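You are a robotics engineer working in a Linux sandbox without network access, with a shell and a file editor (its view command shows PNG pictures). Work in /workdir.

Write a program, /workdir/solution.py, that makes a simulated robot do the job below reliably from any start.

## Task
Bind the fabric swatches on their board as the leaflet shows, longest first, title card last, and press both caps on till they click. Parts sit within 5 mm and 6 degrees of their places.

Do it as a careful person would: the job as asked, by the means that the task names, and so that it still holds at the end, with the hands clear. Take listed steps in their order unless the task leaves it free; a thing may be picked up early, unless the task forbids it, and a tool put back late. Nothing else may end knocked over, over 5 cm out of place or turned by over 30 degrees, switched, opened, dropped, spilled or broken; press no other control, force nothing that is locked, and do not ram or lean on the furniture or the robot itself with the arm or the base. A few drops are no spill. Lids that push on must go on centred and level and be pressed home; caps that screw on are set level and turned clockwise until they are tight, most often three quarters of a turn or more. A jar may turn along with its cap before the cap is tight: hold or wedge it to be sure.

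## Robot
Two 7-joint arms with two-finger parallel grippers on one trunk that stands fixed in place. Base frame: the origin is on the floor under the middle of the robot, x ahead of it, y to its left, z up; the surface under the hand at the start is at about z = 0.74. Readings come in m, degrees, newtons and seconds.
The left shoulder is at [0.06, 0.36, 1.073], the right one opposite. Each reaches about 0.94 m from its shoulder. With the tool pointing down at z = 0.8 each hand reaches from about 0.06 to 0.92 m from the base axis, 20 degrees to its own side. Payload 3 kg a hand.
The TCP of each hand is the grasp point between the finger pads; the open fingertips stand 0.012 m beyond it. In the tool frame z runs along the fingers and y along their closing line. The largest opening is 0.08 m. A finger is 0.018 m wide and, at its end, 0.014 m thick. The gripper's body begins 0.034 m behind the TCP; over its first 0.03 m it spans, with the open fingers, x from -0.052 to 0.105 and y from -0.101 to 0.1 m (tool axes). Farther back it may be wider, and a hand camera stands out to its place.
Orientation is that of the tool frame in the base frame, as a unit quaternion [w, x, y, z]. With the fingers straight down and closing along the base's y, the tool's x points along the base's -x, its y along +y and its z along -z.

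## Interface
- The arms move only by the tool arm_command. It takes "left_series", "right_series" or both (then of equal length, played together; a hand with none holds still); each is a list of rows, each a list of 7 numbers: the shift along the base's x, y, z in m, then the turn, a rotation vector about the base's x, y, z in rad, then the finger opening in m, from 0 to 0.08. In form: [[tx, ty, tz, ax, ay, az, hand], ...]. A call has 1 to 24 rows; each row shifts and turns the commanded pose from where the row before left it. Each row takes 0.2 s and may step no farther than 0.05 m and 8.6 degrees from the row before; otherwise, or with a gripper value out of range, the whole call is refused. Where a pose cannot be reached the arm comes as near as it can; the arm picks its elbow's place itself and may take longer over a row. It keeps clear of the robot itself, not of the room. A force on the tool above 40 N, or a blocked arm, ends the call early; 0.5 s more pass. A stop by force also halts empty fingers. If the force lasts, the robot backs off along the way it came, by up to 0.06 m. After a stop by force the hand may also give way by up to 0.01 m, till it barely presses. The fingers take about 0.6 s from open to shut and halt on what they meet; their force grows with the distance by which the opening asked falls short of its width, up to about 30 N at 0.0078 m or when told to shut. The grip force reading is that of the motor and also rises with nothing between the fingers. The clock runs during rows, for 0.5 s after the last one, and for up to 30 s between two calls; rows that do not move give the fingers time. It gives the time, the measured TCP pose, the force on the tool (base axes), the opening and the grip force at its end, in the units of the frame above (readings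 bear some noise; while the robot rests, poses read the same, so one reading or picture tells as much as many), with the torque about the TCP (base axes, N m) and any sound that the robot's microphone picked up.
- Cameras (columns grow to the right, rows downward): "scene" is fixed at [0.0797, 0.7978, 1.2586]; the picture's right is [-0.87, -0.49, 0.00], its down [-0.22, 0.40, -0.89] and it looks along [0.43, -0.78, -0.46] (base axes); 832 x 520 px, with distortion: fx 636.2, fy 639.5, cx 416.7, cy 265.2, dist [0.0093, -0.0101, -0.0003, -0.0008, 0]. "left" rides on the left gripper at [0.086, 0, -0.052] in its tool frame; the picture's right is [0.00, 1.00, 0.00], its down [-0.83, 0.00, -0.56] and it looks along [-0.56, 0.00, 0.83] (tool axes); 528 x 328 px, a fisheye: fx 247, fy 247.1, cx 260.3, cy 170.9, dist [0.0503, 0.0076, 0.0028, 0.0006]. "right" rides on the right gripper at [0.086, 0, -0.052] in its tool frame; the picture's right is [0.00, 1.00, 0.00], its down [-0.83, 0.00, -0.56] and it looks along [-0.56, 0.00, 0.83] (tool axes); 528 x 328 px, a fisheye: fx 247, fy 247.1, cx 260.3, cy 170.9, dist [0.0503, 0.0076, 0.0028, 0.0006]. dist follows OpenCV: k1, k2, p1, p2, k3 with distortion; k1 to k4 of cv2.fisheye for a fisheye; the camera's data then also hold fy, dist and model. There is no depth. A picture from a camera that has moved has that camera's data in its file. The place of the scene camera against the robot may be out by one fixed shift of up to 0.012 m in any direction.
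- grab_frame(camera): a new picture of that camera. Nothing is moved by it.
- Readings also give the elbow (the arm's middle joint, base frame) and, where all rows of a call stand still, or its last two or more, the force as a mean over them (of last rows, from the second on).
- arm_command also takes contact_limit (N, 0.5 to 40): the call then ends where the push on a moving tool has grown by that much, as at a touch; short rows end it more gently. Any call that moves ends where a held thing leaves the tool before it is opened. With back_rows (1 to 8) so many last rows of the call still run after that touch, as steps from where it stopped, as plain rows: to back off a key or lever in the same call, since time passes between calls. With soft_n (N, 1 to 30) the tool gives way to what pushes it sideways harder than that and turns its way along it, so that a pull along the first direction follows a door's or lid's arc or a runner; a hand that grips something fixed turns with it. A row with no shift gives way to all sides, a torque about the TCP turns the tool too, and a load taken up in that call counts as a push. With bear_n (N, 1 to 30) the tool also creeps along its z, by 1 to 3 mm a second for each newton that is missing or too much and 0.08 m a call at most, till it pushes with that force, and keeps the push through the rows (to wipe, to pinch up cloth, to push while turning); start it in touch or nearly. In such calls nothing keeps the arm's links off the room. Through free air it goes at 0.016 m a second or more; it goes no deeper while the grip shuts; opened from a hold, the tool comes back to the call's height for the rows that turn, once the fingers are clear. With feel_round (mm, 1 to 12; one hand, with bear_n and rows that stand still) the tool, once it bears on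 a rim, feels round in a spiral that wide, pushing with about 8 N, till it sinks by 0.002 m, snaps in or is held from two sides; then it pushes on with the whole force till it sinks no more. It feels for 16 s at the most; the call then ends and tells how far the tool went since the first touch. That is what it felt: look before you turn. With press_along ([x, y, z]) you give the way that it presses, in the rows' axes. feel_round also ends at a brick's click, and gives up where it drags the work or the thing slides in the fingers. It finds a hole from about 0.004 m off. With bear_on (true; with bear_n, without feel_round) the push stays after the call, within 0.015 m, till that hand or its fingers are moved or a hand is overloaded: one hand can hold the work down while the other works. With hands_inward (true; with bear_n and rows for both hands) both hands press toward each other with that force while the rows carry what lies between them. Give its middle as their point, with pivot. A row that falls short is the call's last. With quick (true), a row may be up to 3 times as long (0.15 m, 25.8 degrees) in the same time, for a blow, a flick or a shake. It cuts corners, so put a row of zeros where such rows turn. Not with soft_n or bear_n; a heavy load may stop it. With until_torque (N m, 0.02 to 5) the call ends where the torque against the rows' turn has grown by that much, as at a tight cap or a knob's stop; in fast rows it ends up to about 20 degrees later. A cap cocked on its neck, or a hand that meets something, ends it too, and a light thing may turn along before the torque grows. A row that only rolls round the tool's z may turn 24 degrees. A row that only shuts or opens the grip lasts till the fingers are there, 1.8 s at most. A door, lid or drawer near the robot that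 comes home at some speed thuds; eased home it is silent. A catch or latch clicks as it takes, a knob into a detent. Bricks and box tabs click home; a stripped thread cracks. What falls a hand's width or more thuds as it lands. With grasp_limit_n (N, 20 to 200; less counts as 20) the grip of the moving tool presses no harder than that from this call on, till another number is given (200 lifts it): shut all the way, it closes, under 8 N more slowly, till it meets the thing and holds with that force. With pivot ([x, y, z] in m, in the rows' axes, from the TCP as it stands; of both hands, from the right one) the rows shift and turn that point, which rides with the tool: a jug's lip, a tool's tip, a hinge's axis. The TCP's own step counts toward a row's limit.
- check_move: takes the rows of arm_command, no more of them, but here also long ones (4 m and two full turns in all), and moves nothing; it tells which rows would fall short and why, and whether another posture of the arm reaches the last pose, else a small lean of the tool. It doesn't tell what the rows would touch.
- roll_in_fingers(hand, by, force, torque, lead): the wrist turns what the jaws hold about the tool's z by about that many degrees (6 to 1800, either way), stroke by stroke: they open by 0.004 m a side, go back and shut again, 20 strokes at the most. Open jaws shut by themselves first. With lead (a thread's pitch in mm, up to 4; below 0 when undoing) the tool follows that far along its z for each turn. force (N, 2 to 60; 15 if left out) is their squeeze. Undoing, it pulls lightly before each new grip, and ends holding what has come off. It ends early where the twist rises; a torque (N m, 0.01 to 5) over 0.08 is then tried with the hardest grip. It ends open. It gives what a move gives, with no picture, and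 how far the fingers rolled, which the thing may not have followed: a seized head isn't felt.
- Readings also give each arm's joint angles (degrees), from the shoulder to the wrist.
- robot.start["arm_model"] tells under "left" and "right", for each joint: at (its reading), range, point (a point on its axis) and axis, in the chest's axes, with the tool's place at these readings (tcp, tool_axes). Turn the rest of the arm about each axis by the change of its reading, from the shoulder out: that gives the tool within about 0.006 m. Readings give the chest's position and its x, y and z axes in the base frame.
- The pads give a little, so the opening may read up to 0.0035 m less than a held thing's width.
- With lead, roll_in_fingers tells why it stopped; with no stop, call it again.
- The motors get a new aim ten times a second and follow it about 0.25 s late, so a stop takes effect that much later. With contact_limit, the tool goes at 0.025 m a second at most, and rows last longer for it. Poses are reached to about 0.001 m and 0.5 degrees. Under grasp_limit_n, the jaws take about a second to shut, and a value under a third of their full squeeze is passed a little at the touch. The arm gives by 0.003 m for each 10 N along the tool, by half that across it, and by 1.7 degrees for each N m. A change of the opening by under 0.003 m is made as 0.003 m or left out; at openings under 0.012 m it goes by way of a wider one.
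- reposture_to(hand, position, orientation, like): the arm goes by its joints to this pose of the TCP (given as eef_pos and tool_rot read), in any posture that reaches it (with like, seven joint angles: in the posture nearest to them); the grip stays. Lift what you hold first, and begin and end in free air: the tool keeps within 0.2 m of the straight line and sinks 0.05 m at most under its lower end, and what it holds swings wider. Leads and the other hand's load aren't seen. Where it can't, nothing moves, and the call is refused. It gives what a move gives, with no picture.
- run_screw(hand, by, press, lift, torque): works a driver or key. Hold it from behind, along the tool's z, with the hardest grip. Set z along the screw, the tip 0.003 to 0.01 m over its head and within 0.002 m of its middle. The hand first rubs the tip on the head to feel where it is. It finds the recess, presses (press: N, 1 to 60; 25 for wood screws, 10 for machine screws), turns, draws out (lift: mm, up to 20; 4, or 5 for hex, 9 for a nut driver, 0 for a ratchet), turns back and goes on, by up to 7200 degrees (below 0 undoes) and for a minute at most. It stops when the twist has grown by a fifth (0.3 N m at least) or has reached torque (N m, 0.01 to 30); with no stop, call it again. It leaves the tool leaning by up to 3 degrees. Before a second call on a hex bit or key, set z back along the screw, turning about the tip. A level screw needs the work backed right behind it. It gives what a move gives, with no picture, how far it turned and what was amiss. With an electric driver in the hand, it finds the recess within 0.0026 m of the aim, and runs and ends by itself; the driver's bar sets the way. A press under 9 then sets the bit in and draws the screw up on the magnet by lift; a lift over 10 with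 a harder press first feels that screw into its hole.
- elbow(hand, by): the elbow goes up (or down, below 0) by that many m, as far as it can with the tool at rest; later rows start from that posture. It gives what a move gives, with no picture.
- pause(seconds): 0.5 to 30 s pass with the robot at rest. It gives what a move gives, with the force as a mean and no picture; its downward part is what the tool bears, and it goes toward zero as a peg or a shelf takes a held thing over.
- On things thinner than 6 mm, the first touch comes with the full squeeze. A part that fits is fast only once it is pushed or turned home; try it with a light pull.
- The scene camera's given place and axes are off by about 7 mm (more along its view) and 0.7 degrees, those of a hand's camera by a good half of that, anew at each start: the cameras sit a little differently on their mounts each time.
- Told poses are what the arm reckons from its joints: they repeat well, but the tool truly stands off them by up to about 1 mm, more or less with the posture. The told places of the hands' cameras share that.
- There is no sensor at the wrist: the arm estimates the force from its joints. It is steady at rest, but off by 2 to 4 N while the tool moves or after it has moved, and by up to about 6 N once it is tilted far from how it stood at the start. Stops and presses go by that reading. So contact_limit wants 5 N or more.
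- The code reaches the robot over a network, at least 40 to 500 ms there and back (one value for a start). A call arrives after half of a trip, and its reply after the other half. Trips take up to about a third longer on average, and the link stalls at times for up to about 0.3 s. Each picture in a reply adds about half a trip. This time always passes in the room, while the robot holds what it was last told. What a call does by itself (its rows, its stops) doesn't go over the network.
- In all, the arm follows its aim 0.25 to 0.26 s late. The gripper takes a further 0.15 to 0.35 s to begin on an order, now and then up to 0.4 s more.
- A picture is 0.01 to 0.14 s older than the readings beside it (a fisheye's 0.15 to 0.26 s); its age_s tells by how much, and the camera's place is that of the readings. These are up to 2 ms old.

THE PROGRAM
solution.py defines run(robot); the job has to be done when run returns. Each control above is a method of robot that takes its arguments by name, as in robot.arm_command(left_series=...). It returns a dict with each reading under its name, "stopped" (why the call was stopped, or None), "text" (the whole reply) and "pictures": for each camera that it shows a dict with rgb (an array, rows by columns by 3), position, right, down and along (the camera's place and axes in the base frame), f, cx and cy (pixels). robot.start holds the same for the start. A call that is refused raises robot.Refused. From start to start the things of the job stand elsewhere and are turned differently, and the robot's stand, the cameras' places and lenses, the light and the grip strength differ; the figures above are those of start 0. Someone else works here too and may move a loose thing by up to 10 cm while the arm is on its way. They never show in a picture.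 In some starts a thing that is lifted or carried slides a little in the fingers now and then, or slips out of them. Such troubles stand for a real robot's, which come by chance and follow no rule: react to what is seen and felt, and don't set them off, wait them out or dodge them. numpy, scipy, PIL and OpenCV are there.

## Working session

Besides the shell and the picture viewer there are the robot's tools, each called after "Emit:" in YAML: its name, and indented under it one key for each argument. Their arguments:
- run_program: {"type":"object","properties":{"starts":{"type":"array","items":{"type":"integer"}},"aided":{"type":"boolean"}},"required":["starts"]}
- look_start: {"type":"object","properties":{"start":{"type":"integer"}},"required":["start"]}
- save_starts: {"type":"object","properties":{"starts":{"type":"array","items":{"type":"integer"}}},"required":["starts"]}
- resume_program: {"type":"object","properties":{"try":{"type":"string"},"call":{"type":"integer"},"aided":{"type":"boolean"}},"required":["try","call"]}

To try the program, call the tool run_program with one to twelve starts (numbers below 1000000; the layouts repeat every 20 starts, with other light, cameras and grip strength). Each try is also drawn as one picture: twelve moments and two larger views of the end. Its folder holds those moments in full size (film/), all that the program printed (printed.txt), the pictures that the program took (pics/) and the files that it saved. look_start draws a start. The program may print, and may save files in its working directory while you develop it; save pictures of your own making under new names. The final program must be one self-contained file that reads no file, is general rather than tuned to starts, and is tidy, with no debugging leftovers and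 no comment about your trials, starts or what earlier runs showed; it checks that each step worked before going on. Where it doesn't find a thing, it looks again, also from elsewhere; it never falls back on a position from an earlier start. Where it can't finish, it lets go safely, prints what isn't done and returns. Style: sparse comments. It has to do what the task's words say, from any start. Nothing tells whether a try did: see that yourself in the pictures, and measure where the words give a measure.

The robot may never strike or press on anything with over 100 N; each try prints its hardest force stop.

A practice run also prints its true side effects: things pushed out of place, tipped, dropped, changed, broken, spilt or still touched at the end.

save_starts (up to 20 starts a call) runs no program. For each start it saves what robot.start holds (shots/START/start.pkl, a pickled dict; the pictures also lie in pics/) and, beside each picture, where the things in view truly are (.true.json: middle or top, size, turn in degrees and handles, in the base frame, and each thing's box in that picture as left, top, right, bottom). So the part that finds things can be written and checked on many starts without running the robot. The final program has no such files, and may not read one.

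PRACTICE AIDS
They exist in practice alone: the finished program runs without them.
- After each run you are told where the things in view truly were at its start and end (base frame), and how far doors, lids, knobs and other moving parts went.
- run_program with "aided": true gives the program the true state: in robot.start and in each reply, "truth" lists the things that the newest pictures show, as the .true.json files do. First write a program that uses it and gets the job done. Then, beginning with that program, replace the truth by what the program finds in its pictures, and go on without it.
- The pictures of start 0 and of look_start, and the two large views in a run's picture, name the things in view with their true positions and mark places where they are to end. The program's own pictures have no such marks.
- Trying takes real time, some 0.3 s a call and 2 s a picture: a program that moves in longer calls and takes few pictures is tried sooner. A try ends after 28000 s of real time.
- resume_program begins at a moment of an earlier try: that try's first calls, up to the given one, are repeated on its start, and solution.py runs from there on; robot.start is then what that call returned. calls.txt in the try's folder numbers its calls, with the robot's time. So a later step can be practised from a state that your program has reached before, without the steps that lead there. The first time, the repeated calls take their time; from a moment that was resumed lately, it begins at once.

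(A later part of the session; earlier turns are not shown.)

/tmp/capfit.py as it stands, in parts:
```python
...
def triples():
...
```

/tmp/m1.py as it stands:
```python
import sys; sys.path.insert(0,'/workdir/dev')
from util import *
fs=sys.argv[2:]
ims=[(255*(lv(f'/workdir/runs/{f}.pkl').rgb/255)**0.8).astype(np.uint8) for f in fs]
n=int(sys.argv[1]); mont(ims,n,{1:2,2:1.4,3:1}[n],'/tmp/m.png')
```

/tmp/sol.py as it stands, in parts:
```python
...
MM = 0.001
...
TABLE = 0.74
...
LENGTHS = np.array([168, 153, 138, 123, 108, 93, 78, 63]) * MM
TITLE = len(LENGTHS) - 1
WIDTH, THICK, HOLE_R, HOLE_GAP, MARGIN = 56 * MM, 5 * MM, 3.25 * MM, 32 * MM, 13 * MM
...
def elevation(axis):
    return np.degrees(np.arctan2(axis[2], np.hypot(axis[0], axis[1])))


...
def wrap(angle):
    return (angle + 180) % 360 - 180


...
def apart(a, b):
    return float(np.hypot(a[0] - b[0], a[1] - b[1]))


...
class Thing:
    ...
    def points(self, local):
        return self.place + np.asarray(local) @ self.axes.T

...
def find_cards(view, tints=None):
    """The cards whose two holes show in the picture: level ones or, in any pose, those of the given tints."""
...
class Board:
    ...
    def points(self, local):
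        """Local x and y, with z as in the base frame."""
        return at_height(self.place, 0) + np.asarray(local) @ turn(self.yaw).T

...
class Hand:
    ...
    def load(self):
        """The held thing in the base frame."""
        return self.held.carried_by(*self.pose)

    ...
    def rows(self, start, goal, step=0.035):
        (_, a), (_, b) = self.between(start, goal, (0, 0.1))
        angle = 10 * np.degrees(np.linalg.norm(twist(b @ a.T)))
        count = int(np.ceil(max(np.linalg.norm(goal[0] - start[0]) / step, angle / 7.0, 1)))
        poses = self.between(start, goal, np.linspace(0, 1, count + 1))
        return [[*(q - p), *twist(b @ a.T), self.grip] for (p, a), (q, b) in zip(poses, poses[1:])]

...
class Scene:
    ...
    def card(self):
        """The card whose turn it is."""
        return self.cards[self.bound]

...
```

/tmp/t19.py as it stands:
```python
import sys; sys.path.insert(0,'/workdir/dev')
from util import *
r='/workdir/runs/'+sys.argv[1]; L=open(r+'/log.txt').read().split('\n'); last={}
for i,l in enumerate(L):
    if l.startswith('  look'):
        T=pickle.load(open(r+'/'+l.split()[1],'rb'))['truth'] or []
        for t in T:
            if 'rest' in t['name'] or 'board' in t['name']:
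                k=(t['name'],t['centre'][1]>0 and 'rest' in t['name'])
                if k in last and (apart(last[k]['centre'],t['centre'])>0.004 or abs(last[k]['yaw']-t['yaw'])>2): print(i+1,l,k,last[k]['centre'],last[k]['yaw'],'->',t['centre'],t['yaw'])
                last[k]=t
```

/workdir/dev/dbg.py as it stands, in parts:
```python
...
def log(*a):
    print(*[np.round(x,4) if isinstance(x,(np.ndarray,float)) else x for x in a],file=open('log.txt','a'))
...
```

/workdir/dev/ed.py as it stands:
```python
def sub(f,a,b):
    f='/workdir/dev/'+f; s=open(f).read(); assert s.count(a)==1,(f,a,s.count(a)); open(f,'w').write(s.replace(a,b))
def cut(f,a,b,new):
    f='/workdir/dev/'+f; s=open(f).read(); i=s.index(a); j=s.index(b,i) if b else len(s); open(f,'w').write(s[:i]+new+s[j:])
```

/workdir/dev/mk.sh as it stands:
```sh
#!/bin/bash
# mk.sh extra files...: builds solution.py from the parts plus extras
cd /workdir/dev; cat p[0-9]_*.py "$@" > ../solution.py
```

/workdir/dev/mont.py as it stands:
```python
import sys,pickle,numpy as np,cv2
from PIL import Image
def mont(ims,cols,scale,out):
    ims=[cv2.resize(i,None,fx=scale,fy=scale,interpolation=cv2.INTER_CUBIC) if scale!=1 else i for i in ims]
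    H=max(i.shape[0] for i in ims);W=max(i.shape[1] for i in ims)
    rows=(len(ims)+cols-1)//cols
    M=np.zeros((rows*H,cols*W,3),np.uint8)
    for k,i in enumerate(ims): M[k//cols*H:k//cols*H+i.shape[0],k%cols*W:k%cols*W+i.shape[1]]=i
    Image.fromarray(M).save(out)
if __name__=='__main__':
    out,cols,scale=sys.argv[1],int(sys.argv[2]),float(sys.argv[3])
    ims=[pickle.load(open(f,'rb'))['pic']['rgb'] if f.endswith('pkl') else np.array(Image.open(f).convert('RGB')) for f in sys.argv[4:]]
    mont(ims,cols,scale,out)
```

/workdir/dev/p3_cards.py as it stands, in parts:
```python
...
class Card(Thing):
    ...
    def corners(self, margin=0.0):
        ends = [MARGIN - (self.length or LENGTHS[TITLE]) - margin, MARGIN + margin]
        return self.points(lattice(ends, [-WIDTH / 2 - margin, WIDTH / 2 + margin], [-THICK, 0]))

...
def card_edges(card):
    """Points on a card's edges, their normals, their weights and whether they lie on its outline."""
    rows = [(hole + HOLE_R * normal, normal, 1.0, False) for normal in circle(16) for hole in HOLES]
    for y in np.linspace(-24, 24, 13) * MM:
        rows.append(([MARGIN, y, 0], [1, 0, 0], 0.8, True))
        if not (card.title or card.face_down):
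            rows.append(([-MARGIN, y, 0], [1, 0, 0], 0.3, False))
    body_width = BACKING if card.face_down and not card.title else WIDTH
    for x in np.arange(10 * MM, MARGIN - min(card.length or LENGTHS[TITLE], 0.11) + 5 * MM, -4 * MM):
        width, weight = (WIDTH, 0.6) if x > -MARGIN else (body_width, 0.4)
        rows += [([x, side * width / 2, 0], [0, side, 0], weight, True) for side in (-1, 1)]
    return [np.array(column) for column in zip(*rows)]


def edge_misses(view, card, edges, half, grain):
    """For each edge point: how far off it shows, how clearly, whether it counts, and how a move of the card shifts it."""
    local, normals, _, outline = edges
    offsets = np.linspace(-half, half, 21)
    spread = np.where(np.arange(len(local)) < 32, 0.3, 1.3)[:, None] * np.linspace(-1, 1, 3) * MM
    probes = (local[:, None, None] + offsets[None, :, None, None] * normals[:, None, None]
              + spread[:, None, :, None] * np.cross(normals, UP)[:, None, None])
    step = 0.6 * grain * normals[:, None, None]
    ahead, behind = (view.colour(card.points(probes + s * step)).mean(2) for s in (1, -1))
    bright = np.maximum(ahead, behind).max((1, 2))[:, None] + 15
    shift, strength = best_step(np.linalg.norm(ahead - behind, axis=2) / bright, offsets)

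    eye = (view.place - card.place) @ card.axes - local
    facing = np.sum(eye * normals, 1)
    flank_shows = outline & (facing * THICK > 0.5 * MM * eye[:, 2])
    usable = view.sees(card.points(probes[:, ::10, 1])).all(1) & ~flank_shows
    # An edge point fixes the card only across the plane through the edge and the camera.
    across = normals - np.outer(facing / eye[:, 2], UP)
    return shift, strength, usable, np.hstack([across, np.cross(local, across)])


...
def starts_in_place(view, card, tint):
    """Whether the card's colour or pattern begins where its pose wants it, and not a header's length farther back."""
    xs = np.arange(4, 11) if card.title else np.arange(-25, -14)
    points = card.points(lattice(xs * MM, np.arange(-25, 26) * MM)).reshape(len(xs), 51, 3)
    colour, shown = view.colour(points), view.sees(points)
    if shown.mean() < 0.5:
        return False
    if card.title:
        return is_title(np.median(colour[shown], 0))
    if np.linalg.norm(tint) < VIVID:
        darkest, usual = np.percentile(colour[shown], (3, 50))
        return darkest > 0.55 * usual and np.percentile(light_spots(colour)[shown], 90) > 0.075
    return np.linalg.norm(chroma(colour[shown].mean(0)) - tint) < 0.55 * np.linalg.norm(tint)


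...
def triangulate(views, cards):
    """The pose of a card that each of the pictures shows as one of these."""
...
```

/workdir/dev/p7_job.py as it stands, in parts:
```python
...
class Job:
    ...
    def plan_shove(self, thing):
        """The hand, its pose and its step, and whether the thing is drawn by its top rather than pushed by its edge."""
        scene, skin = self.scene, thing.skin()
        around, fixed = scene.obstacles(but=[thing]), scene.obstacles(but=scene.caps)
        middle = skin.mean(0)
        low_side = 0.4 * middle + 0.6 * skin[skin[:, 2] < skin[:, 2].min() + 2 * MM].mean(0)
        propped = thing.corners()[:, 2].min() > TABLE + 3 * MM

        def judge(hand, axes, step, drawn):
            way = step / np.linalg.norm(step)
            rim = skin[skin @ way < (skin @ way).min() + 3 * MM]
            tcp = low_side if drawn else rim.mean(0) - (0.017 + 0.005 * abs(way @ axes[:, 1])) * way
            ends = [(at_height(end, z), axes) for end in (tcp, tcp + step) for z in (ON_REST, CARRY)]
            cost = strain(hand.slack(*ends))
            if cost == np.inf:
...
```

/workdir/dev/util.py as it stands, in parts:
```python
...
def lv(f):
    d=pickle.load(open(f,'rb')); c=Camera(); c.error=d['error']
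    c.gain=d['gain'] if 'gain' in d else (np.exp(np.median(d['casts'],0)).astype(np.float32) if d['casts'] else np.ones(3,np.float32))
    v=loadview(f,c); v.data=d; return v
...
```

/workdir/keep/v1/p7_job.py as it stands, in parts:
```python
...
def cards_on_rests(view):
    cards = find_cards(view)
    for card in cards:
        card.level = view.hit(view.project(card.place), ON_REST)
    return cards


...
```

```bash
cd /workdir; sed -n 585,625p runs/036_start12/log.txt | cut -c1-220; grep -n -E "PLAN_SHOVE|INJECTED|PLAN_CARD|HOME True|STOP|PUT_DOWN" runs/036_start12/log.txt | sed -n 20,140p | cut -c1-200
```

```text
INJECTED GAP 7 0
  play r 4  -> [0.7059, -0.0875, 0.7667] hd -0 ln -12 F [2.1, 1.4, 1.0] op 0.0684 t 751.3   
  play r 4  -> [0.7059, -0.0872, 0.8397] hd -0 ln -12 F [2.2, 0.0, -0.6] op 0.0684 t 752.9   
  play r 10  -> [0.6798, -0.1001, 0.8906] hd 12 ln 20 F [0.3, -0.9, 0.2] op 0.0684 t 755.6   
  look v132.pkl
  board ([670.0, 56.9, 802.0], 175.2, 31.7, 0.6)
NOTE_CARD_HOME False
  board ([670.1, 56.8, 802.0], 175.4, 31.7, 0.6)
  play r 5  -> [0.6704, -0.1005, 0.8344] hd 12 ln 20 F [-1.9, -3.1, 2.9] op 0.0684 t 758.2   
  look v133.pkl
  play r 7  -> [0.7007, -0.1498, 0.8354] hd 12 ln 20 F [0.1, 0.1, 1.6] op 0.0684 t 760.6   
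  look v134.pkl
  play r 9  -> [0.6767, -0.0427, 0.8352] hd 12 ln 20 F [-0.4, -4.0, 0.8] op 0.0684 t 763.5   
  look v135.pkl
   single at [741.6, -87.4, 749.3] yaw 0 pitch 0 roll 0 sup 0.76 | err [0.1, -0.4, 0.8] true tilt 0
   single at [741.2, -86.9, 748.1] yaw 0 pitch 0 roll 0 sup 0.96 | err [-0.3, 0.0, -0.4] true tilt 0
   single at [741.8, -87.6, 748.5] yaw 0 pitch 0 roll 0 sup 0.98 | err [0.3, -0.7, 0.0] true tilt 0
   STEREO at [741.7, -87.3, 749.6] yaw 0 pitch -8 roll 0 sup 0.90 | err [0.0, -0.5, 3.5] true tilt 0
SEEK_CARD at [741.7, -87.3, 749.6] yaw 0 pitch -8 roll 0 sup 0.90 | err [0.0, -0.5, 3.5] true tilt 0
PLAN_CARD 7 None at [741.7, -87.3, 749.6] yaw 0 pitch -8 roll 0 sup 0.90 | err [0.0, -0.5, 3.5] true tilt 0
PLAN_SHOVE right DRAW at [-3.1, -0.0, 13.4] hd 180 lean 0 step [-90.0, 0.0, 0.0] z 0.7630
  play r 31  -> [0.7386, -0.0873, 0.84] hd -180 ln 0 F [0.3, -0.9, 1.0] op 0.0 t 773.7   
  play r 3 {'contact_limit': 9} -> [0.7385, -0.0879, 0.7779] hd -180 ln 0 F [1.5, 0.4, 1.6] op 0.0 t 777.1   
  play r 13 {'contact_limit': 6} -> [0.7391, -0.0874, 0.7611] hd -180 ln 0 F [2.6, -0.5, 3.0] op 0.0 t 780.1 STOP the force on the tool changed by as much as w  
  play r 20 {'bear_n': 6} -> [0.6491, -0.0873, 0.7611] hd -180 ln -0 F [3.6, 0.2, 5.9] op 0.0 t 784.8   
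  play r 4  -> [0.6489, -0.0876, 0.8384] hd -180 ln -0 F [2.9, 0.7, 0.3] op 0.0 t 786.4   
  play r 4  -> [0.6488, -0.0874, 0.8385] hd -180 ln -0 F [3.0, 0.6, 0.2] op 0.0698 t 788.5   
SHOVE [ 0.6522 -0.0873  0.7496]
  play r 32  -> [0.5908, -0.1048, 0.8903] hd 15 ln 20 F [-0.1, 0.8, 1.7] op 0.0698 t 796.4   
  look v136.pkl
  board ([670.4, 57.6, 802.0], 175.6, 32.1, 0.8)
NOTE_CARD_HOME False
  board ([670.4, 57.6, 802.0], 175.6, 32.1, 0.8)
  play r 5  -> [0.6045, -0.1016, 0.8351] hd 14 ln 12 F [-0.4, -0.9, 0.8] op 0.0698 t 798.8   
  look v137.pkl
  play r 7  -> [0.6375, -0.1516, 0.8349] hd 14 ln 12 F [0.3, -1.4, 1.2] op 0.0698 t 801.2   
  look v138.pkl
  play r 9  -> [0.6113, -0.0443, 0.8342] hd 14 ln 12 F [1.3, -0.9, 2.0] op 0.0698 t 804.1   
  look v139.pkl
   single at [676.5, -86.6, 749.0] yaw 3 pitch -3 roll 4 sup 0.92 | err [-0.1, -0.5, 1.5] true tilt 0
   single at [676.0, -85.5, 747.5] yaw 3 pitch -3 roll 3 sup 0.96 | err [-0.6, 0.5, -0.0] true tilt 0
340:INJECTED GAP 5 -16
360:PLAN_CARD 5 None at [740.5, -87.6, 751.5] yaw 0 pitch 4 roll -0 sup 0.96 | err [0.3, -0.7, 0.6] true tilt 4
361:PLAN_SHOVE right PUSH at [30.0, -0.0, 6.6] hd -180 lean 0 step [-98.0, -0.0, 0.0] z 0.7581
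385:PLAN_CARD 5 left pos [-42.0, 0.0, 8.7] lean 4.0 roll 0.0 yaw 0.0 op 0.072 at [698.3, -87.7, 745.0] yaw 0 pitch 0 roll 0 sup 0.98 | err [0.8, 0.1, 0.5] true tilt 0
414:NOTE_CARD_HOME True
415:PLAN_CARD 6 left pos [-35.0, -0.0, 2.1] lean 4.0 roll 0.0 yaw 0.0 op 0.072 at [712.2, 239.8, 756.0] yaw -11 pitch 0 roll 0 sup 0.00 | err [0.7, -0.1, 0.5] true tilt 0
428:INJECTED GAP 6 14
447:PLAN_CARD 6 None at [734.7, 281.9, 752.5] yaw -12 pitch -2 roll 8 sup 0.86 | err [0.3, -0.6, 0.8] true tilt 8
448:PLAN_SHOVE left PUSH at [30.0, -0.0, 5.6] hd -180 lean 0 step [-138.0, 0.0, 0.0] z 0.7581
477:PLAN_CARD 6 left pos [-42.0, 0.0, 8.7] lean -4.0 roll 0.0 yaw 0.0 op 0.072 at [669.4, 292.2, 745.0] yaw -11 pitch 0 roll 0 sup 0.92 | err [-0.1, 0.3, 0.5] true tilt 0
484:  play l 4  -> [0.6279, 0.2999, 0.8405] hd -12 ln -4 F [-1.4, 1.3, -0.5] op 0.049 t 642.4 STOP the held thing left the tool; the commanded p  
504:PLAN_CARD 6 left pos [-42.0, -0.3, 3.7] lean 3.9 roll -9.9 yaw -0.0 op 0.072 at [670.1, 290.2, 751.0] yaw -10 pitch -1 roll -12 sup 0.90 | err [0.4, 0.3, 1.0] true tilt 12
515:  play l 31  -> [0.6635, 0.2222, 0.8395] hd 47 ln 3 F [-0.8, 1.9, 1.8] op 0.0371 t 671.1 STOP the held thing left the tool; the commanded p  
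535:PLAN_CARD 6 left pos [-28.6, 0.5, 6.2] lean -4.0 roll 0.0 yaw -0.0 op 0.072 at [703.0, 241.6, 758.3] yaw 29 pitch 5 roll 7 sup 0.95 | err [0.5, 0.4, 0.5] true tilt 9
570:NOTE_CARD_HOME True
571:PLAN_CARD 7 right pos [-35.0, -0.0, 2.0] lean -12.0 roll 0.0 yaw 0.0 op 0.072 at [743.0, -217.8, 756.0] yaw 0 pitch 0 roll 0 sup 0.00 | err [0.5, 0.1, 0.5] true tilt 0
585:INJECTED GAP 7 0
604:PLAN_CARD 7 None at [741.7, -87.3, 749.6] yaw 0 pitch -8 roll 0 sup 0.90 | err [0.0, -0.5, 3.5] true tilt 0
605:PLAN_SHOVE right DRAW at [-3.1, -0.0, 13.4] hd 180 lean 0 step [-90.0, 0.0, 0.0] z 0.7630
608:  play r 13 {'contact_limit': 6} -> [0.7391, -0.0874, 0.7611] hd -180 ln 0 F [2.6, -0.5, 3.0] op 0.0 t 780.1 STOP the force on the tool changed by as much as w  
629:PLAN_CARD 7 left pos [-29.0, 0.0, 3.8] lean 4.0 roll 0.0 yaw 0.0 op 0.072 at [676.6, -86.4, 749.9] yaw 3 pitch 0 roll 0 sup 0.92 | err [0.1, -0.5, 1.4] true tilt 0
635:  play l 7 {'contact_limit': 9} -> [0.6481, -0.0885, 0.7642] hd 3 ln 4 F [-1.3, 0.8, 5.0] op 0.0724 t 820.5 STOP the force on the tool changed by as much as w  
655:PLAN_CARD 7 None at [676.5, -86.8, 749.7] yaw 4 pitch 0 roll 0 sup 0.88 | err [0.0, 0.0, 1.2] true tilt 0
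656:PLAN_SHOVE right PUSH at [30.0, 0.0, 8.4] hd 0 lean 0 step [-138.0, -0.0, 0.0] z 0.7581
685:PLAN_CARD 7 left pos [0.5, -0.1, 8.1] lean -4.0 roll 0.0 yaw 0.0 op 0.072 at [637.9, -89.2, 745.6] yaw 4 pitch 5 roll -1 sup 0.89 | err [0.7, -0.4, -0.4] true tilt 0
691:  play l 7 {'contact_limit': 9} -> [0.639, -0.0897, 0.7638] hd 4 ln 1 F [0.0, 2.1, 3.3] op 0.0724 t 887.1 STOP the force on the tool changed by as much as w  
711:PLAN_CARD 7 None at [638.0, -89.1, 746.0] yaw 4 pitch 7 roll 0 sup 0.87 | err [0.9, -0.3, -0.7] true tilt 0
712:PLAN_SHOVE right PUSH at [29.9, 0.0, 7.1] hd 0 lean 0 step [-48.0, 0.0, 0.0] z 0.7531
735:PLAN_CARD 7 None at [638.0, -89.2, 745.0] yaw 4 pitch 0 roll 0 sup 0.87 | err [0.5, -0.4, 0.5] true tilt 0
736:PLAN_SHOVE right DRAW at [-18.5, 0.0, 12.0] hd 180 lean 0 step [-40.0, -0.0, 0.0] z 0.7570
739:  play r 13 {'contact_limit': 6} -> [0.62, -0.0903, 0.7572] hd -176 ln -0 F [0.4, -1.2, 2.6] op 0.0 t 944.2 STOP the force on the tool changed by as much as w  
760:PLAN_CARD 7 None at [617.9, -90.1, 745.0] yaw 4 pitch 0 roll 0 sup 0.93 | err [0.4, -0.5, 0.5] true tilt 0
761:PLAN_SHOVE right PUSH at [30.0, -0.0, 8.1] hd -180 lean 0 step [-68.0, 0.0, 0.0] z 0.7531
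784:PLAN_CARD 7 None at [617.7, -90.4, 745.0] yaw 4 pitch 0 roll 0 sup 0.95 | err [0.3, 0.3, 0.5] true tilt 0
785:PLAN_SHOVE right PUSH at [-18.5, -45.0, 8.1] hd -90 lean 0 step [0.0, 98.0, 0.0] z 0.7531
788:  play r 7 {'contact_limit': 9} -> [0.6033, -0.1363, 0.763] hd -86 ln 0 F [2.2, -1.0, 3.6] op 0.0 t 1012.5 STOP the force on the tool changed by as much as w  
808:PLAN_CARD 7 None at [617.8, -90.5, 745.0] yaw 4 pitch 0 roll 0 sup 0.95 | err [0.3, 0.3, 0.5] true tilt 0
809:PLAN_SHOVE right DRAW at [-18.5, -0.0, 12.0] hd 135 lean 0 step [-40.0, 40.0, 0.0] z 0.7570
812:  play r 13 {'contact_limit': 6} -> [0.5995, -0.0912, 0.7569] hd -221 ln 0 F [0.8, 0.3, 1.8] op 0.0 t 1045.8 STOP the force on the tool changed by as much as w  
835:PLAN_CARD 7 left pos [-29.0, -0.0, 8.7] lean 4.0 roll 0.0 yaw -0.0 op 0.072 at [599.4, -76.0, 745.0] yaw 1 pitch 0 roll 0 sup 0.99 | err [0.9, -0.2, 0.5] true tilt 0
864:NOTE_CARD_HOME True
```

```bash
cd /workdir; cat > /tmp/t22.py <<'EOF'
# collects stereo triples
import sys; sys.path.insert(0,'/workdir/dev')
from util import *
import re
out=[]
for r in sorted(sum((glob.glob(f'/workdir/runs/{n}_start*') for n in sys.argv[1:]),[])):
    L=open(r+'/log.txt').read().split('\n'); looks=[]; bound=0
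    for l in L:
        if l.startswith('  look'): looks.append(r+'/'+l.split()[1])
        if 'HOME True' in l: bound+=1
        if 'STEREO' in l: out.append((looks[-3:],bound))
T=[]
for fs,k in out:
    V=[lv(f) for f in fs]
    tr=[t for v in V for t in v.truth or [] if t['name'] in('fabric swatch','title card') and abs(t['size'][1]-LENGTHS[k])<0.003]
    if not tr: continue
    tr=tr[0]; S=[]
    for i,v in enumerate(V):
        cs=find_cards(v,[np.zeros(2)]+[c.tint for c in find_cards(v)])
        cs=[c for c in cs if apart(c.points([MARGIN-LENGTHS[k]/2,0,0]),tr['centre'])<0.015]
        if cs: cs[0].length=LENGTHS[k]; S.append((fs[i],cs[0]))
    if len(S)>1: T.append((k,tr,S))
pickle.dump(T,open('/tmp/triples.pkl','wb')); print(len(T),len(out))
EOF
python /tmp/t22.py 036; python /tmp/m1.py 3 036_start12/v133 036_start12/v134 036_start12/v135 036_start101/v061 036_start101/v062 036_start101/v063
```

```text
50 50
```

View /tmp/m.png

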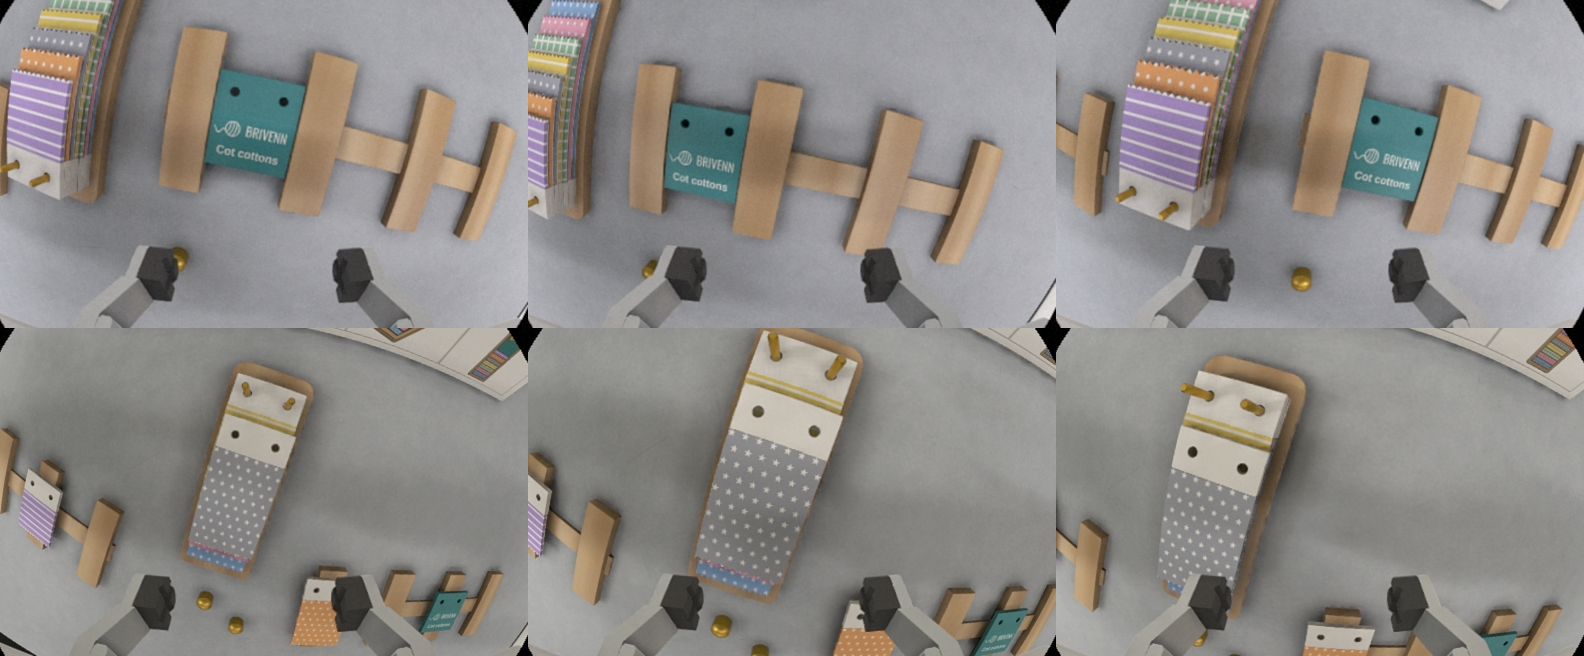

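```bash
cd /workdir; cat > /tmp/t23.py <<'EOF'
import sys; sys.path.insert(0,'/workdir/dev')
from util import *
T=pickle.load(open('/tmp/triples.pkl','rb')); E=[]
for k,tr,S in T:
    V=[lv(f) for f,_ in S]; c=triangulate(V,[c for _,c in S])
    e=(c.points([MARGIN-c.length/2,0,-THICK/2])-tr['centre'])*1000; E.append((abs(c.tilt-tr['tilt']),e[2]))
    if abs(c.tilt-tr['tilt'])>2 or abs(e[2]-0.8)>1 or c.support<0.8: print(S[0][0][13:],k,len(S),'pitch %.1f roll %.1f sup %.2f true %d'%(elevation(c.axes[:,0]),elevation(c.axes[:,1]),c.support,tr['tilt']),np.round(e,1))
print(np.mean(E,0),np.std(E,0))
EOF
python /tmp/t23.py; python - <<'EOF'
import sys; sys.path.insert(0,'/workdir/dev')
from ed import *
sub('p3_cards.py','''        if not (card.title or card.face_down):
            rows''','''        if card.title:
            rows.append(([MARGIN - LENGTHS[TITLE], y, 0], [-1, 0, 0], 0.6, True))
        elif not card.face_down:
            rows''')
EOF
python /tmp/t23.py; cat /tmp/t11.py; tail -3 /tmp/cmp_dev.txt
```

```text
/036_start12/v133.pkl 7 3 pitch -7.5 roll 0.1 sup 0.90 true 0 [ 0.  -0.5  3.5]
/036_start12/v148.pkl 7 3 pitch 4.6 roll -0.6 sup 0.89 true 0 [ 0.7 -0.4 -0.4]
/036_start12/v154.pkl 7 3 pitch 6.9 roll 0.0 sup 0.87 true 0 [ 0.9 -0.3 -0.7]
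/036_start4/v055.pkl 4 3 pitch 1.1 roll 0.1 sup 0.95 true 0 [ 1.3  1.1 -0.4]
/036_start4/v062.pkl 4 3 pitch 1.2 roll 0.1 sup 0.95 true 0 [ 0.8  0.7 -0.5]
/036_start83/v055.pkl 4 3 pitch 1.4 roll -0.0 sup 0.94 true 0 [ 0.9  1.1 -0.5]
/036_start83/v106.pkl 7 3 pitch -1.1 roll -0.3 sup 0.91 true 5 [ 0.2 -0.3 -0.2]
[0.99618613 0.6418979 ] [1.52200047 0.67852777]
/036_start101/v112.pkl 7 3 pitch -2.3 roll -0.5 sup 0.93 true 0 [ 0.9 -0.5  1.7]
/036_start4/v055.pkl 4 3 pitch 1.1 roll 0.1 sup 0.95 true 0 [ 1.3  1.1 -0.4]
/036_start4/v062.pkl 4 3 pitch 1.2 roll 0.1 sup 0.95 true 0 [ 0.8  0.7 -0.5]
/036_start83/v055.pkl 4 3 pitch 1.4 roll -0.0 sup 0.94 true 0 [ 0.9  1.1 -0.5]
/036_start83/v114.pkl 7 3 pitch -3.4 roll 0.2 sup 0.90 true 0 [0.6 0.  2.4]
[0.65997487 0.72466835] [0.61995728 0.55308163]
import sys; sys.path.insert(0,'/workdir/dev')
from util import *
import re
T=[np.array(t) for t in ((-.2,.17),(.37,.06),(-.11,-.15),(.13,-.57),(.01,.01),(.36,-.45),(.15,.23),(-.42,0))]
n=0
for f in sorted(glob.glob('/workdir/runs/022_start*/v*.pkl')):
    d=pickle.load(open(f,'rb'))
    D=[t for t in d['truth'] or [] if t['name'] in('fabric swatch','title card') and t['tilt']>150 and t['centre'][2]<0.77 and apart(t['centre'],d['pic']['position'])<0.1]
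    if not D: continue
    n+=1
    if n%3: continue
    v=lv(f); t=D[0]
    C=[c for c in find_cards(v,T) if apart(c.points([MARGIN-t['size'][1]/2,0,0]),t['centre'])<0.02]
    print(f[-16:-4],t['tilt'],[(bool(c.face_down),round(c.tilt),round(c.support,2),round(c.place[2]*1000,1)) for c in C],end=' | ')
19 3 [0.738 0.056] -5 D[-9, 1] PICK
14 14
_start0/v057 180 [(True, 0, 1.0, np.float64(744.3))] | _start0/v083 180 [(True, 0, 1.0, np.float64(744.7))] | _start0/v086 180 [(True, 0, 0.96, np.float64(744.4))] | _start0/v089 180 [(True, 0, 0.91, np.float64(744.1))] | _start0/v092 180 [(True, 0, 1.0, np.float64(744.7))] | _start0/v095 180 [(True, 0, 0.96, np.float64(743.8))] | _start0/v098 180 [(True, 0, 0.91, np.float64(744.4))] | _start0/v101 180 [] | _start0/v104 180 [(True, 0, 0.96, np.float64(744.0))] | _start0/v107 180 [(True, 0, 0.88, np.float64(744.5))] | _start0/v110 180 [] | _start0/v113 180 [(True, 0, 0.8, np.float64(743.9))] | _start0/v116 180 [(True, 0, 0.91, np.float64(744.2))] | _start0/v119 180 [(True, 0, 0.88, np.float64(745.0))] | _start0/v122 180 [(True, 0, 0.93, np.float64(744.1))] | _start0/v125 180 [(True, 0, 0.86, np.float64(744.4))] | _start0/v128 180 [(True, 0, 0.86, np.float64(743.9))] | _start0/v131 180 [(True, 0, 0.88, np.float64(744.7))] | start34/v040 180 [(True, 0, 0.88, np.float64(745.6))] | start34/v043 180 [(True, 0, 1.0, np.float64(744.6))] | start34/v046 180 [] | start34/v089 180 [(True, 0, 0.9, np.float64(745.0))] | start34/v092 180 [(True, 0, 0.95, np.float64(744.7))] | start34/v095 180 [(True, 0, 0.88, np.float64(745.4))] | start34/v098 180 [(True, 0, 0.95, np.float64(744.4))] | start34/v101 180 [(True, 0, 0.89, np.float64(745.0))] | start34/v104 180 [(True, 0, 0.89, np.float64(745.0))] | start34/v107 180 [(True, 0, 0.96, np.float64(745.1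))] | start34/v110 180 [(True, 0, 1.0, np.float64(746.4))] | _start7/v112 180 [(True, 0, 1.0, np.float64(745.2))] | _start7/v115 180 [(True, 0, 1.0, np.float64(745.9))] | _start7/v119 180 [(True, 0, 0.98, np.float64(745.3))] | _start7/v122 180 [(True, 0, 0.97, np.float64(745.4))] | 
```

```bash
cd /workdir; for s in 83 101; do grep -n -B7 -A5 "passed its limit" runs/036_start$s/log.txt | cut -c1-210; echo; done; python /tmp/t19.py 036_start83; grep -h -A4 "DRAW" runs/036_start*/log.txt | grep -E "DRAW|bear_n" | cut -c1-170
```

```text
321-   STEREO at [678.9, -169.8, 749.3] yaw 1 pitch -0 roll 1 sup 1.00 | err [0.4, 0.4, 0.9] true tilt 0
322-SEEK_CARD at [678.9, -169.8, 750.0] yaw 1 pitch 0 roll 0 sup 1.00 | err [0.4, 0.3, 1.5] true tilt 0
323-PLAN_CARD 5 None at [678.9, -169.8, 750.0] yaw 1 pitch 0 roll 0 sup 1.00 | err [0.4, 0.3, 1.5] true tilt 0
324-PLAN_SHOVE right PUSH at [30.0, 0.0, 8.1] hd 180 lean 0 step [-138.0, 0.0, 0.0] z 0.7581
325-  play r 31  -> [0.7087, -0.1685, 0.8397] hd -179 ln 0 F [-0.7, 0.7, -1.3] op 0.0 t 333.4   
326-  play r 3 {'contact_limit': 9} -> [0.7091, -0.1688, 0.7737] hd -179 ln 0 F [0.6, 0.4, -0.9] op 0.0 t 336.8   
327-  play r 7 {'contact_limit': 9} -> [0.7085, -0.1691, 0.758] hd -179 ln -0 F [-0.3, 0.9, 0.0] op 0.0 t 339.0   
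328:  play r 21 {'contact_limit': 9} -> [0.6318, -0.1717, 0.758] hd -179 ln -0 F [0.5, 0.0, -1.1] op 0.0 t 343.0 STOP the force on the tool passed its limit at 40   
329-  play r 4  -> [0.6317, -0.1711, 0.8399] hd -179 ln -0 F [-0.2, 0.1, -0.7] op 0.0 t 344.3   
330-  play r 4  -> [0.6318, -0.1711, 0.84] hd -179 ln -0 F [-0.2, 0.1, -0.9] op 0.0701 t 346.5   
331-SHOVE [ 0.6018 -0.1725  0.75  ]
332-  play r 32  -> [0.5418, -0.183, 0.8895] hd 9 ln 12 F [0.6, 0.4, -0.3] op 0.0701 t 354.0   
333-  look v072.pkl

514-   STEREO at [651.0, -243.6, 745.4] yaw 12 pitch 1 roll -0 sup 0.98 | err [1.0, -0.5, 0.6] true tilt 0
515-SEEK_CARD at [651.0, -243.6, 745.0] yaw 12 pitch 0 roll 0 sup 0.98 | err [0.9, -0.5, 0.5] true tilt 0
516-PLAN_CARD 7 None at [651.0, -243.6, 745.0] yaw 12 pitch 0 roll 0 sup 0.98 | err [0.9, -0.5, 0.5] true tilt 0
517-PLAN_SHOVE right DRAW at [-18.5, 0.0, 12.0] hd 0 lean 0 step [60.0, 0.0, 0.0] z 0.7570
518-  play r 7  -> [0.6328, -0.2476, 0.84] hd 12 ln 0 F [1.5, 0.8, 1.0] op 0.0385 t 596.1   
519-  play r 3 {'contact_limit': 9} -> [0.6329, -0.2474, 0.7724] hd 12 ln 0 F [0.1, -1.0, 1.6] op 0.0 t 599.7   
520-  play r 13 {'contact_limit': 6} -> [0.6331, -0.2474, 0.7569] hd 12 ln 0 F [0.4, -0.3, 0.8] op 0.0 t 602.5 STOP the force on the tool changed by as much as w  
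521:  play r 14 {'bear_n': 6} -> [0.6368, -0.246, 0.757] hd 13 ln 0 F [0.9, 0.9, 2.8] op 0.0 t 603.8 STOP the force on the tool passed its limit at 40   
522-  play r 4  -> [0.6367, -0.2464, 0.8401] hd 13 ln 0 F [0.7, 0.0, 1.3] op 0.0 t 605.3   
523-  play r 4  -> [0.6368, -0.2463, 0.84] hd 13 ln 0 F [0.5, -0.1, 1.3] op 0.0705 t 607.9   
524-SHOVE [ 0.6549 -0.2421  0.745 ]
525-  play r 8  -> [0.5955, -0.2434, 0.8899] hd 1 ln 12 F [2.3, 0.8, -0.4] op 0.0705 t 610.2   
526-  look v115.pkl

521   look v109.pkl ('card rest', False) [0.637, -0.258, 0.745] -89.0 -> [0.645, -0.256, 0.745] -90.0
PLAN_SHOVE right DRAW at [-18.5, 0.0, 12.0] hd 0 lean 0 step [60.0, 0.0, 0.0] z 0.7570
  play r 14 {'bear_n': 6} -> [0.6368, -0.246, 0.757] hd 13 ln 0 F [0.9, 0.9, 2.8] op 0.0 t 603.8 STOP the force on the tool passed its limit at 40   
PLAN_SHOVE right DRAW at [-3.1, -0.0, 13.4] hd 180 lean 0 step [-90.0, 0.0, 0.0] z 0.7630
  play r 20 {'bear_n': 6} -> [0.6491, -0.0873, 0.7611] hd -180 ln -0 F [3.6, 0.2, 5.9] op 0.0 t 784.8   
PLAN_SHOVE right DRAW at [-18.5, 0.0, 12.0] hd 180 lean 0 step [-40.0, -0.0, 0.0] z 0.7570
  play r 9 {'bear_n': 6} -> [0.5794, -0.0927, 0.7571] hd -176 ln -0 F [3.4, 1.7, 3.4] op 0.0 t 946.7   
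PLAN_SHOVE right DRAW at [-18.5, -0.0, 12.0] hd 135 lean 0 step [-40.0, 40.0, 0.0] z 0.7570
  play r 13 {'bear_n': 6} -> [0.5553, -0.0537, 0.757] hd -221 ln -0 F [2.8, -0.3, 4.0] op 0.0 t 1049.1   
PLAN_SHOVE right DRAW at [-18.5, 0.0, 12.0] hd -180 lean 0 step [-60.0, -0.0, 0.0] z 0.7570
  play r 13 {'bear_n': 6} -> [0.6157, -0.2565, 0.7574] hd -180 ln -0 F [1.9, -0.8, 5.8] op 0.0 t 720.5   
PLAN_SHOVE right DRAW at [-18.5, -0.0, 13.9] hd -180 lean 18 step [20.0, 0.0, 0.0] z 0.7608
  play r 5 {'bear_n': 6} -> [0.6827, -0.1687, 0.761] hd -179 ln 18 F [-4.4, -0.6, 9.9] op 0.0 t 542.0   
```

```bash
cd /workdir; python - <<'EOF'
import sys; sys.path.insert(0,'/workdir/dev')
from ed import *
sub('p7_job.py','propped = thing.corners()[:, 2].min() > TABLE + 3 * MM','propped = np.percentile(thing.corners()[:, 2], 25) > TABLE + 2.5 * MM')
sub('p3_cards.py','"""For each edge point: how far off it shows, how clearly, whether it counts, and how a move of the card shifts it."""','"""For each edge point: how far off and how clearly it shows, whether it counts, and how it shifts with the card."""')
EOF
cat > /tmp/t24.py <<'EOF'
import sys; sys.path.insert(0,'/workdir/dev')
from util import *
import re
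# title detection on survey views and title in the hand
n=hit=0; E=[]; S=[]; wrong=0
for r in sorted(glob.glob('/workdir/runs/03[0-6]_start*')):
    for f in sorted(glob.glob(r+'/v*.pkl'))[:18]:
        d=pickle.load(open(f,'rb'))
        T=[t for t in d['truth'] or [] if t['name']=='title card']
        if not T: continue
        v=lv(f); last=sorted(glob.glob(r+'/v*.pkl'))[17:30]
        for g in last:
            e=pickle.load(open(g,'rb'))
            if e['cam']==d['cam']: v.camera.error=e['error']; v.camera.gain=e['gain']; break
        t=T[0]; n+=1
        C=[c for c in cards_on_rests(v) if c.title]
        for c in C:
            e=c.points([MARGIN-0.0315,0,0])-t['centre']
            if np.hypot(*e[:2])<0.008 and abs(wrap(c.yaw-t['yaw']-90))<8: hit+=1; E.append([*e[:2]*1000,wrap(c.yaw-t['yaw']-90)]); S.append(c.support)
            else: wrong+=1
print(n,hit,wrong,np.mean(E,0).round(2),np.std(E,0).round(2),np.percentile(S,(0,10,50)).round(2))
EOF
python /tmp/t24.py; SRC=/workdir/keep/v8 python /tmp/t24.py; python /tmp/t11.py
```

```text
378 136 0 [ 0.3  -0.19  0.13] [0.67 0.68 0.31] [0.88 0.95 0.99]
378 136 0 [ 0.31 -0.19  0.12] [0.67 0.68 0.31] [0.88 0.94 0.99]
_start0/v057 180 [(True, 0, 1.0, np.float64(744.3))] | _start0/v083 180 [(True, 0, 1.0, np.float64(744.7))] | _start0/v086 180 [(True, 0, 0.96, np.float64(744.4))] | _start0/v089 180 [(True, 0, 0.91, np.float64(744.1))] | _start0/v092 180 [(True, 0, 1.0, np.float64(744.7))] | _start0/v095 180 [(True, 0, 0.96, np.float64(743.8))] | _start0/v098 180 [(True, 0, 0.91, np.float64(744.4))] | _start0/v101 180 [] | _start0/v104 180 [(True, 0, 0.96, np.float64(744.0))] | _start0/v107 180 [(True, 0, 0.88, np.float64(744.5))] | _start0/v110 180 [] | _start0/v113 180 [(True, 0, 0.8, np.float64(743.9))] | _start0/v116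 180 [(True, 0, 0.91, np.float64(744.2))] | _start0/v119 180 [(True, 0, 0.88, np.float64(745.0))] | _start0/v122 180 [(True, 0, 0.93, np.float64(744.1))] | _start0/v125 180 [(True, 0, 0.86, np.float64(744.4))] | _start0/v128 180 [(True, 0, 0.86, np.float64(743.9))] | _start0/v131 180 [(True, 0, 0.88, np.float64(744.7))] | start34/v040 180 [(True, 0, 0.88, np.float64(745.6))] | start34/v043 180 [(True, 0, 1.0, np.float64(744.6))] | start34/v046 180 [] | start34/v089 180 [(True, 0, 0.9, np.float64(745.0))] | start34/v092 180 [(True, 0, 0.95, np.float64(744.7))] | start34/v095 180 [(True, 0, 0.88, np.float64(745.4))] | start34/v098 180 [(True, 0, 0.95, np.float64(744.4))] | start34/v101 180 [(True, 0, 0.89, np.float64(745.0))] | start34/v104 180 [(True, 0, 0.89, np.float64(745.0))] | start34/v107 180 [(True, 0, 0.96, np.float64(745.1))] | start34/v110 180 [(True, 0, 1.0, np.float64(746.4))] | _start7/v112 180 [(True, 0, 1.0, np.float64(744.8))] | _start7/v115 180 [(True, 0, 1.0, np.float64(745.5))] | _start7/v119 180 [(True, 0, 0.98, np.float64(745.5))] | _start7/v122 180 [(True, 0, 0.97, np.float64(745.2))] | 
```

```bash
cd /workdir/dev; ./mk.sh dbg.py gap.py; cd ..; python -c "import solution"
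```

```text
(no output)
```

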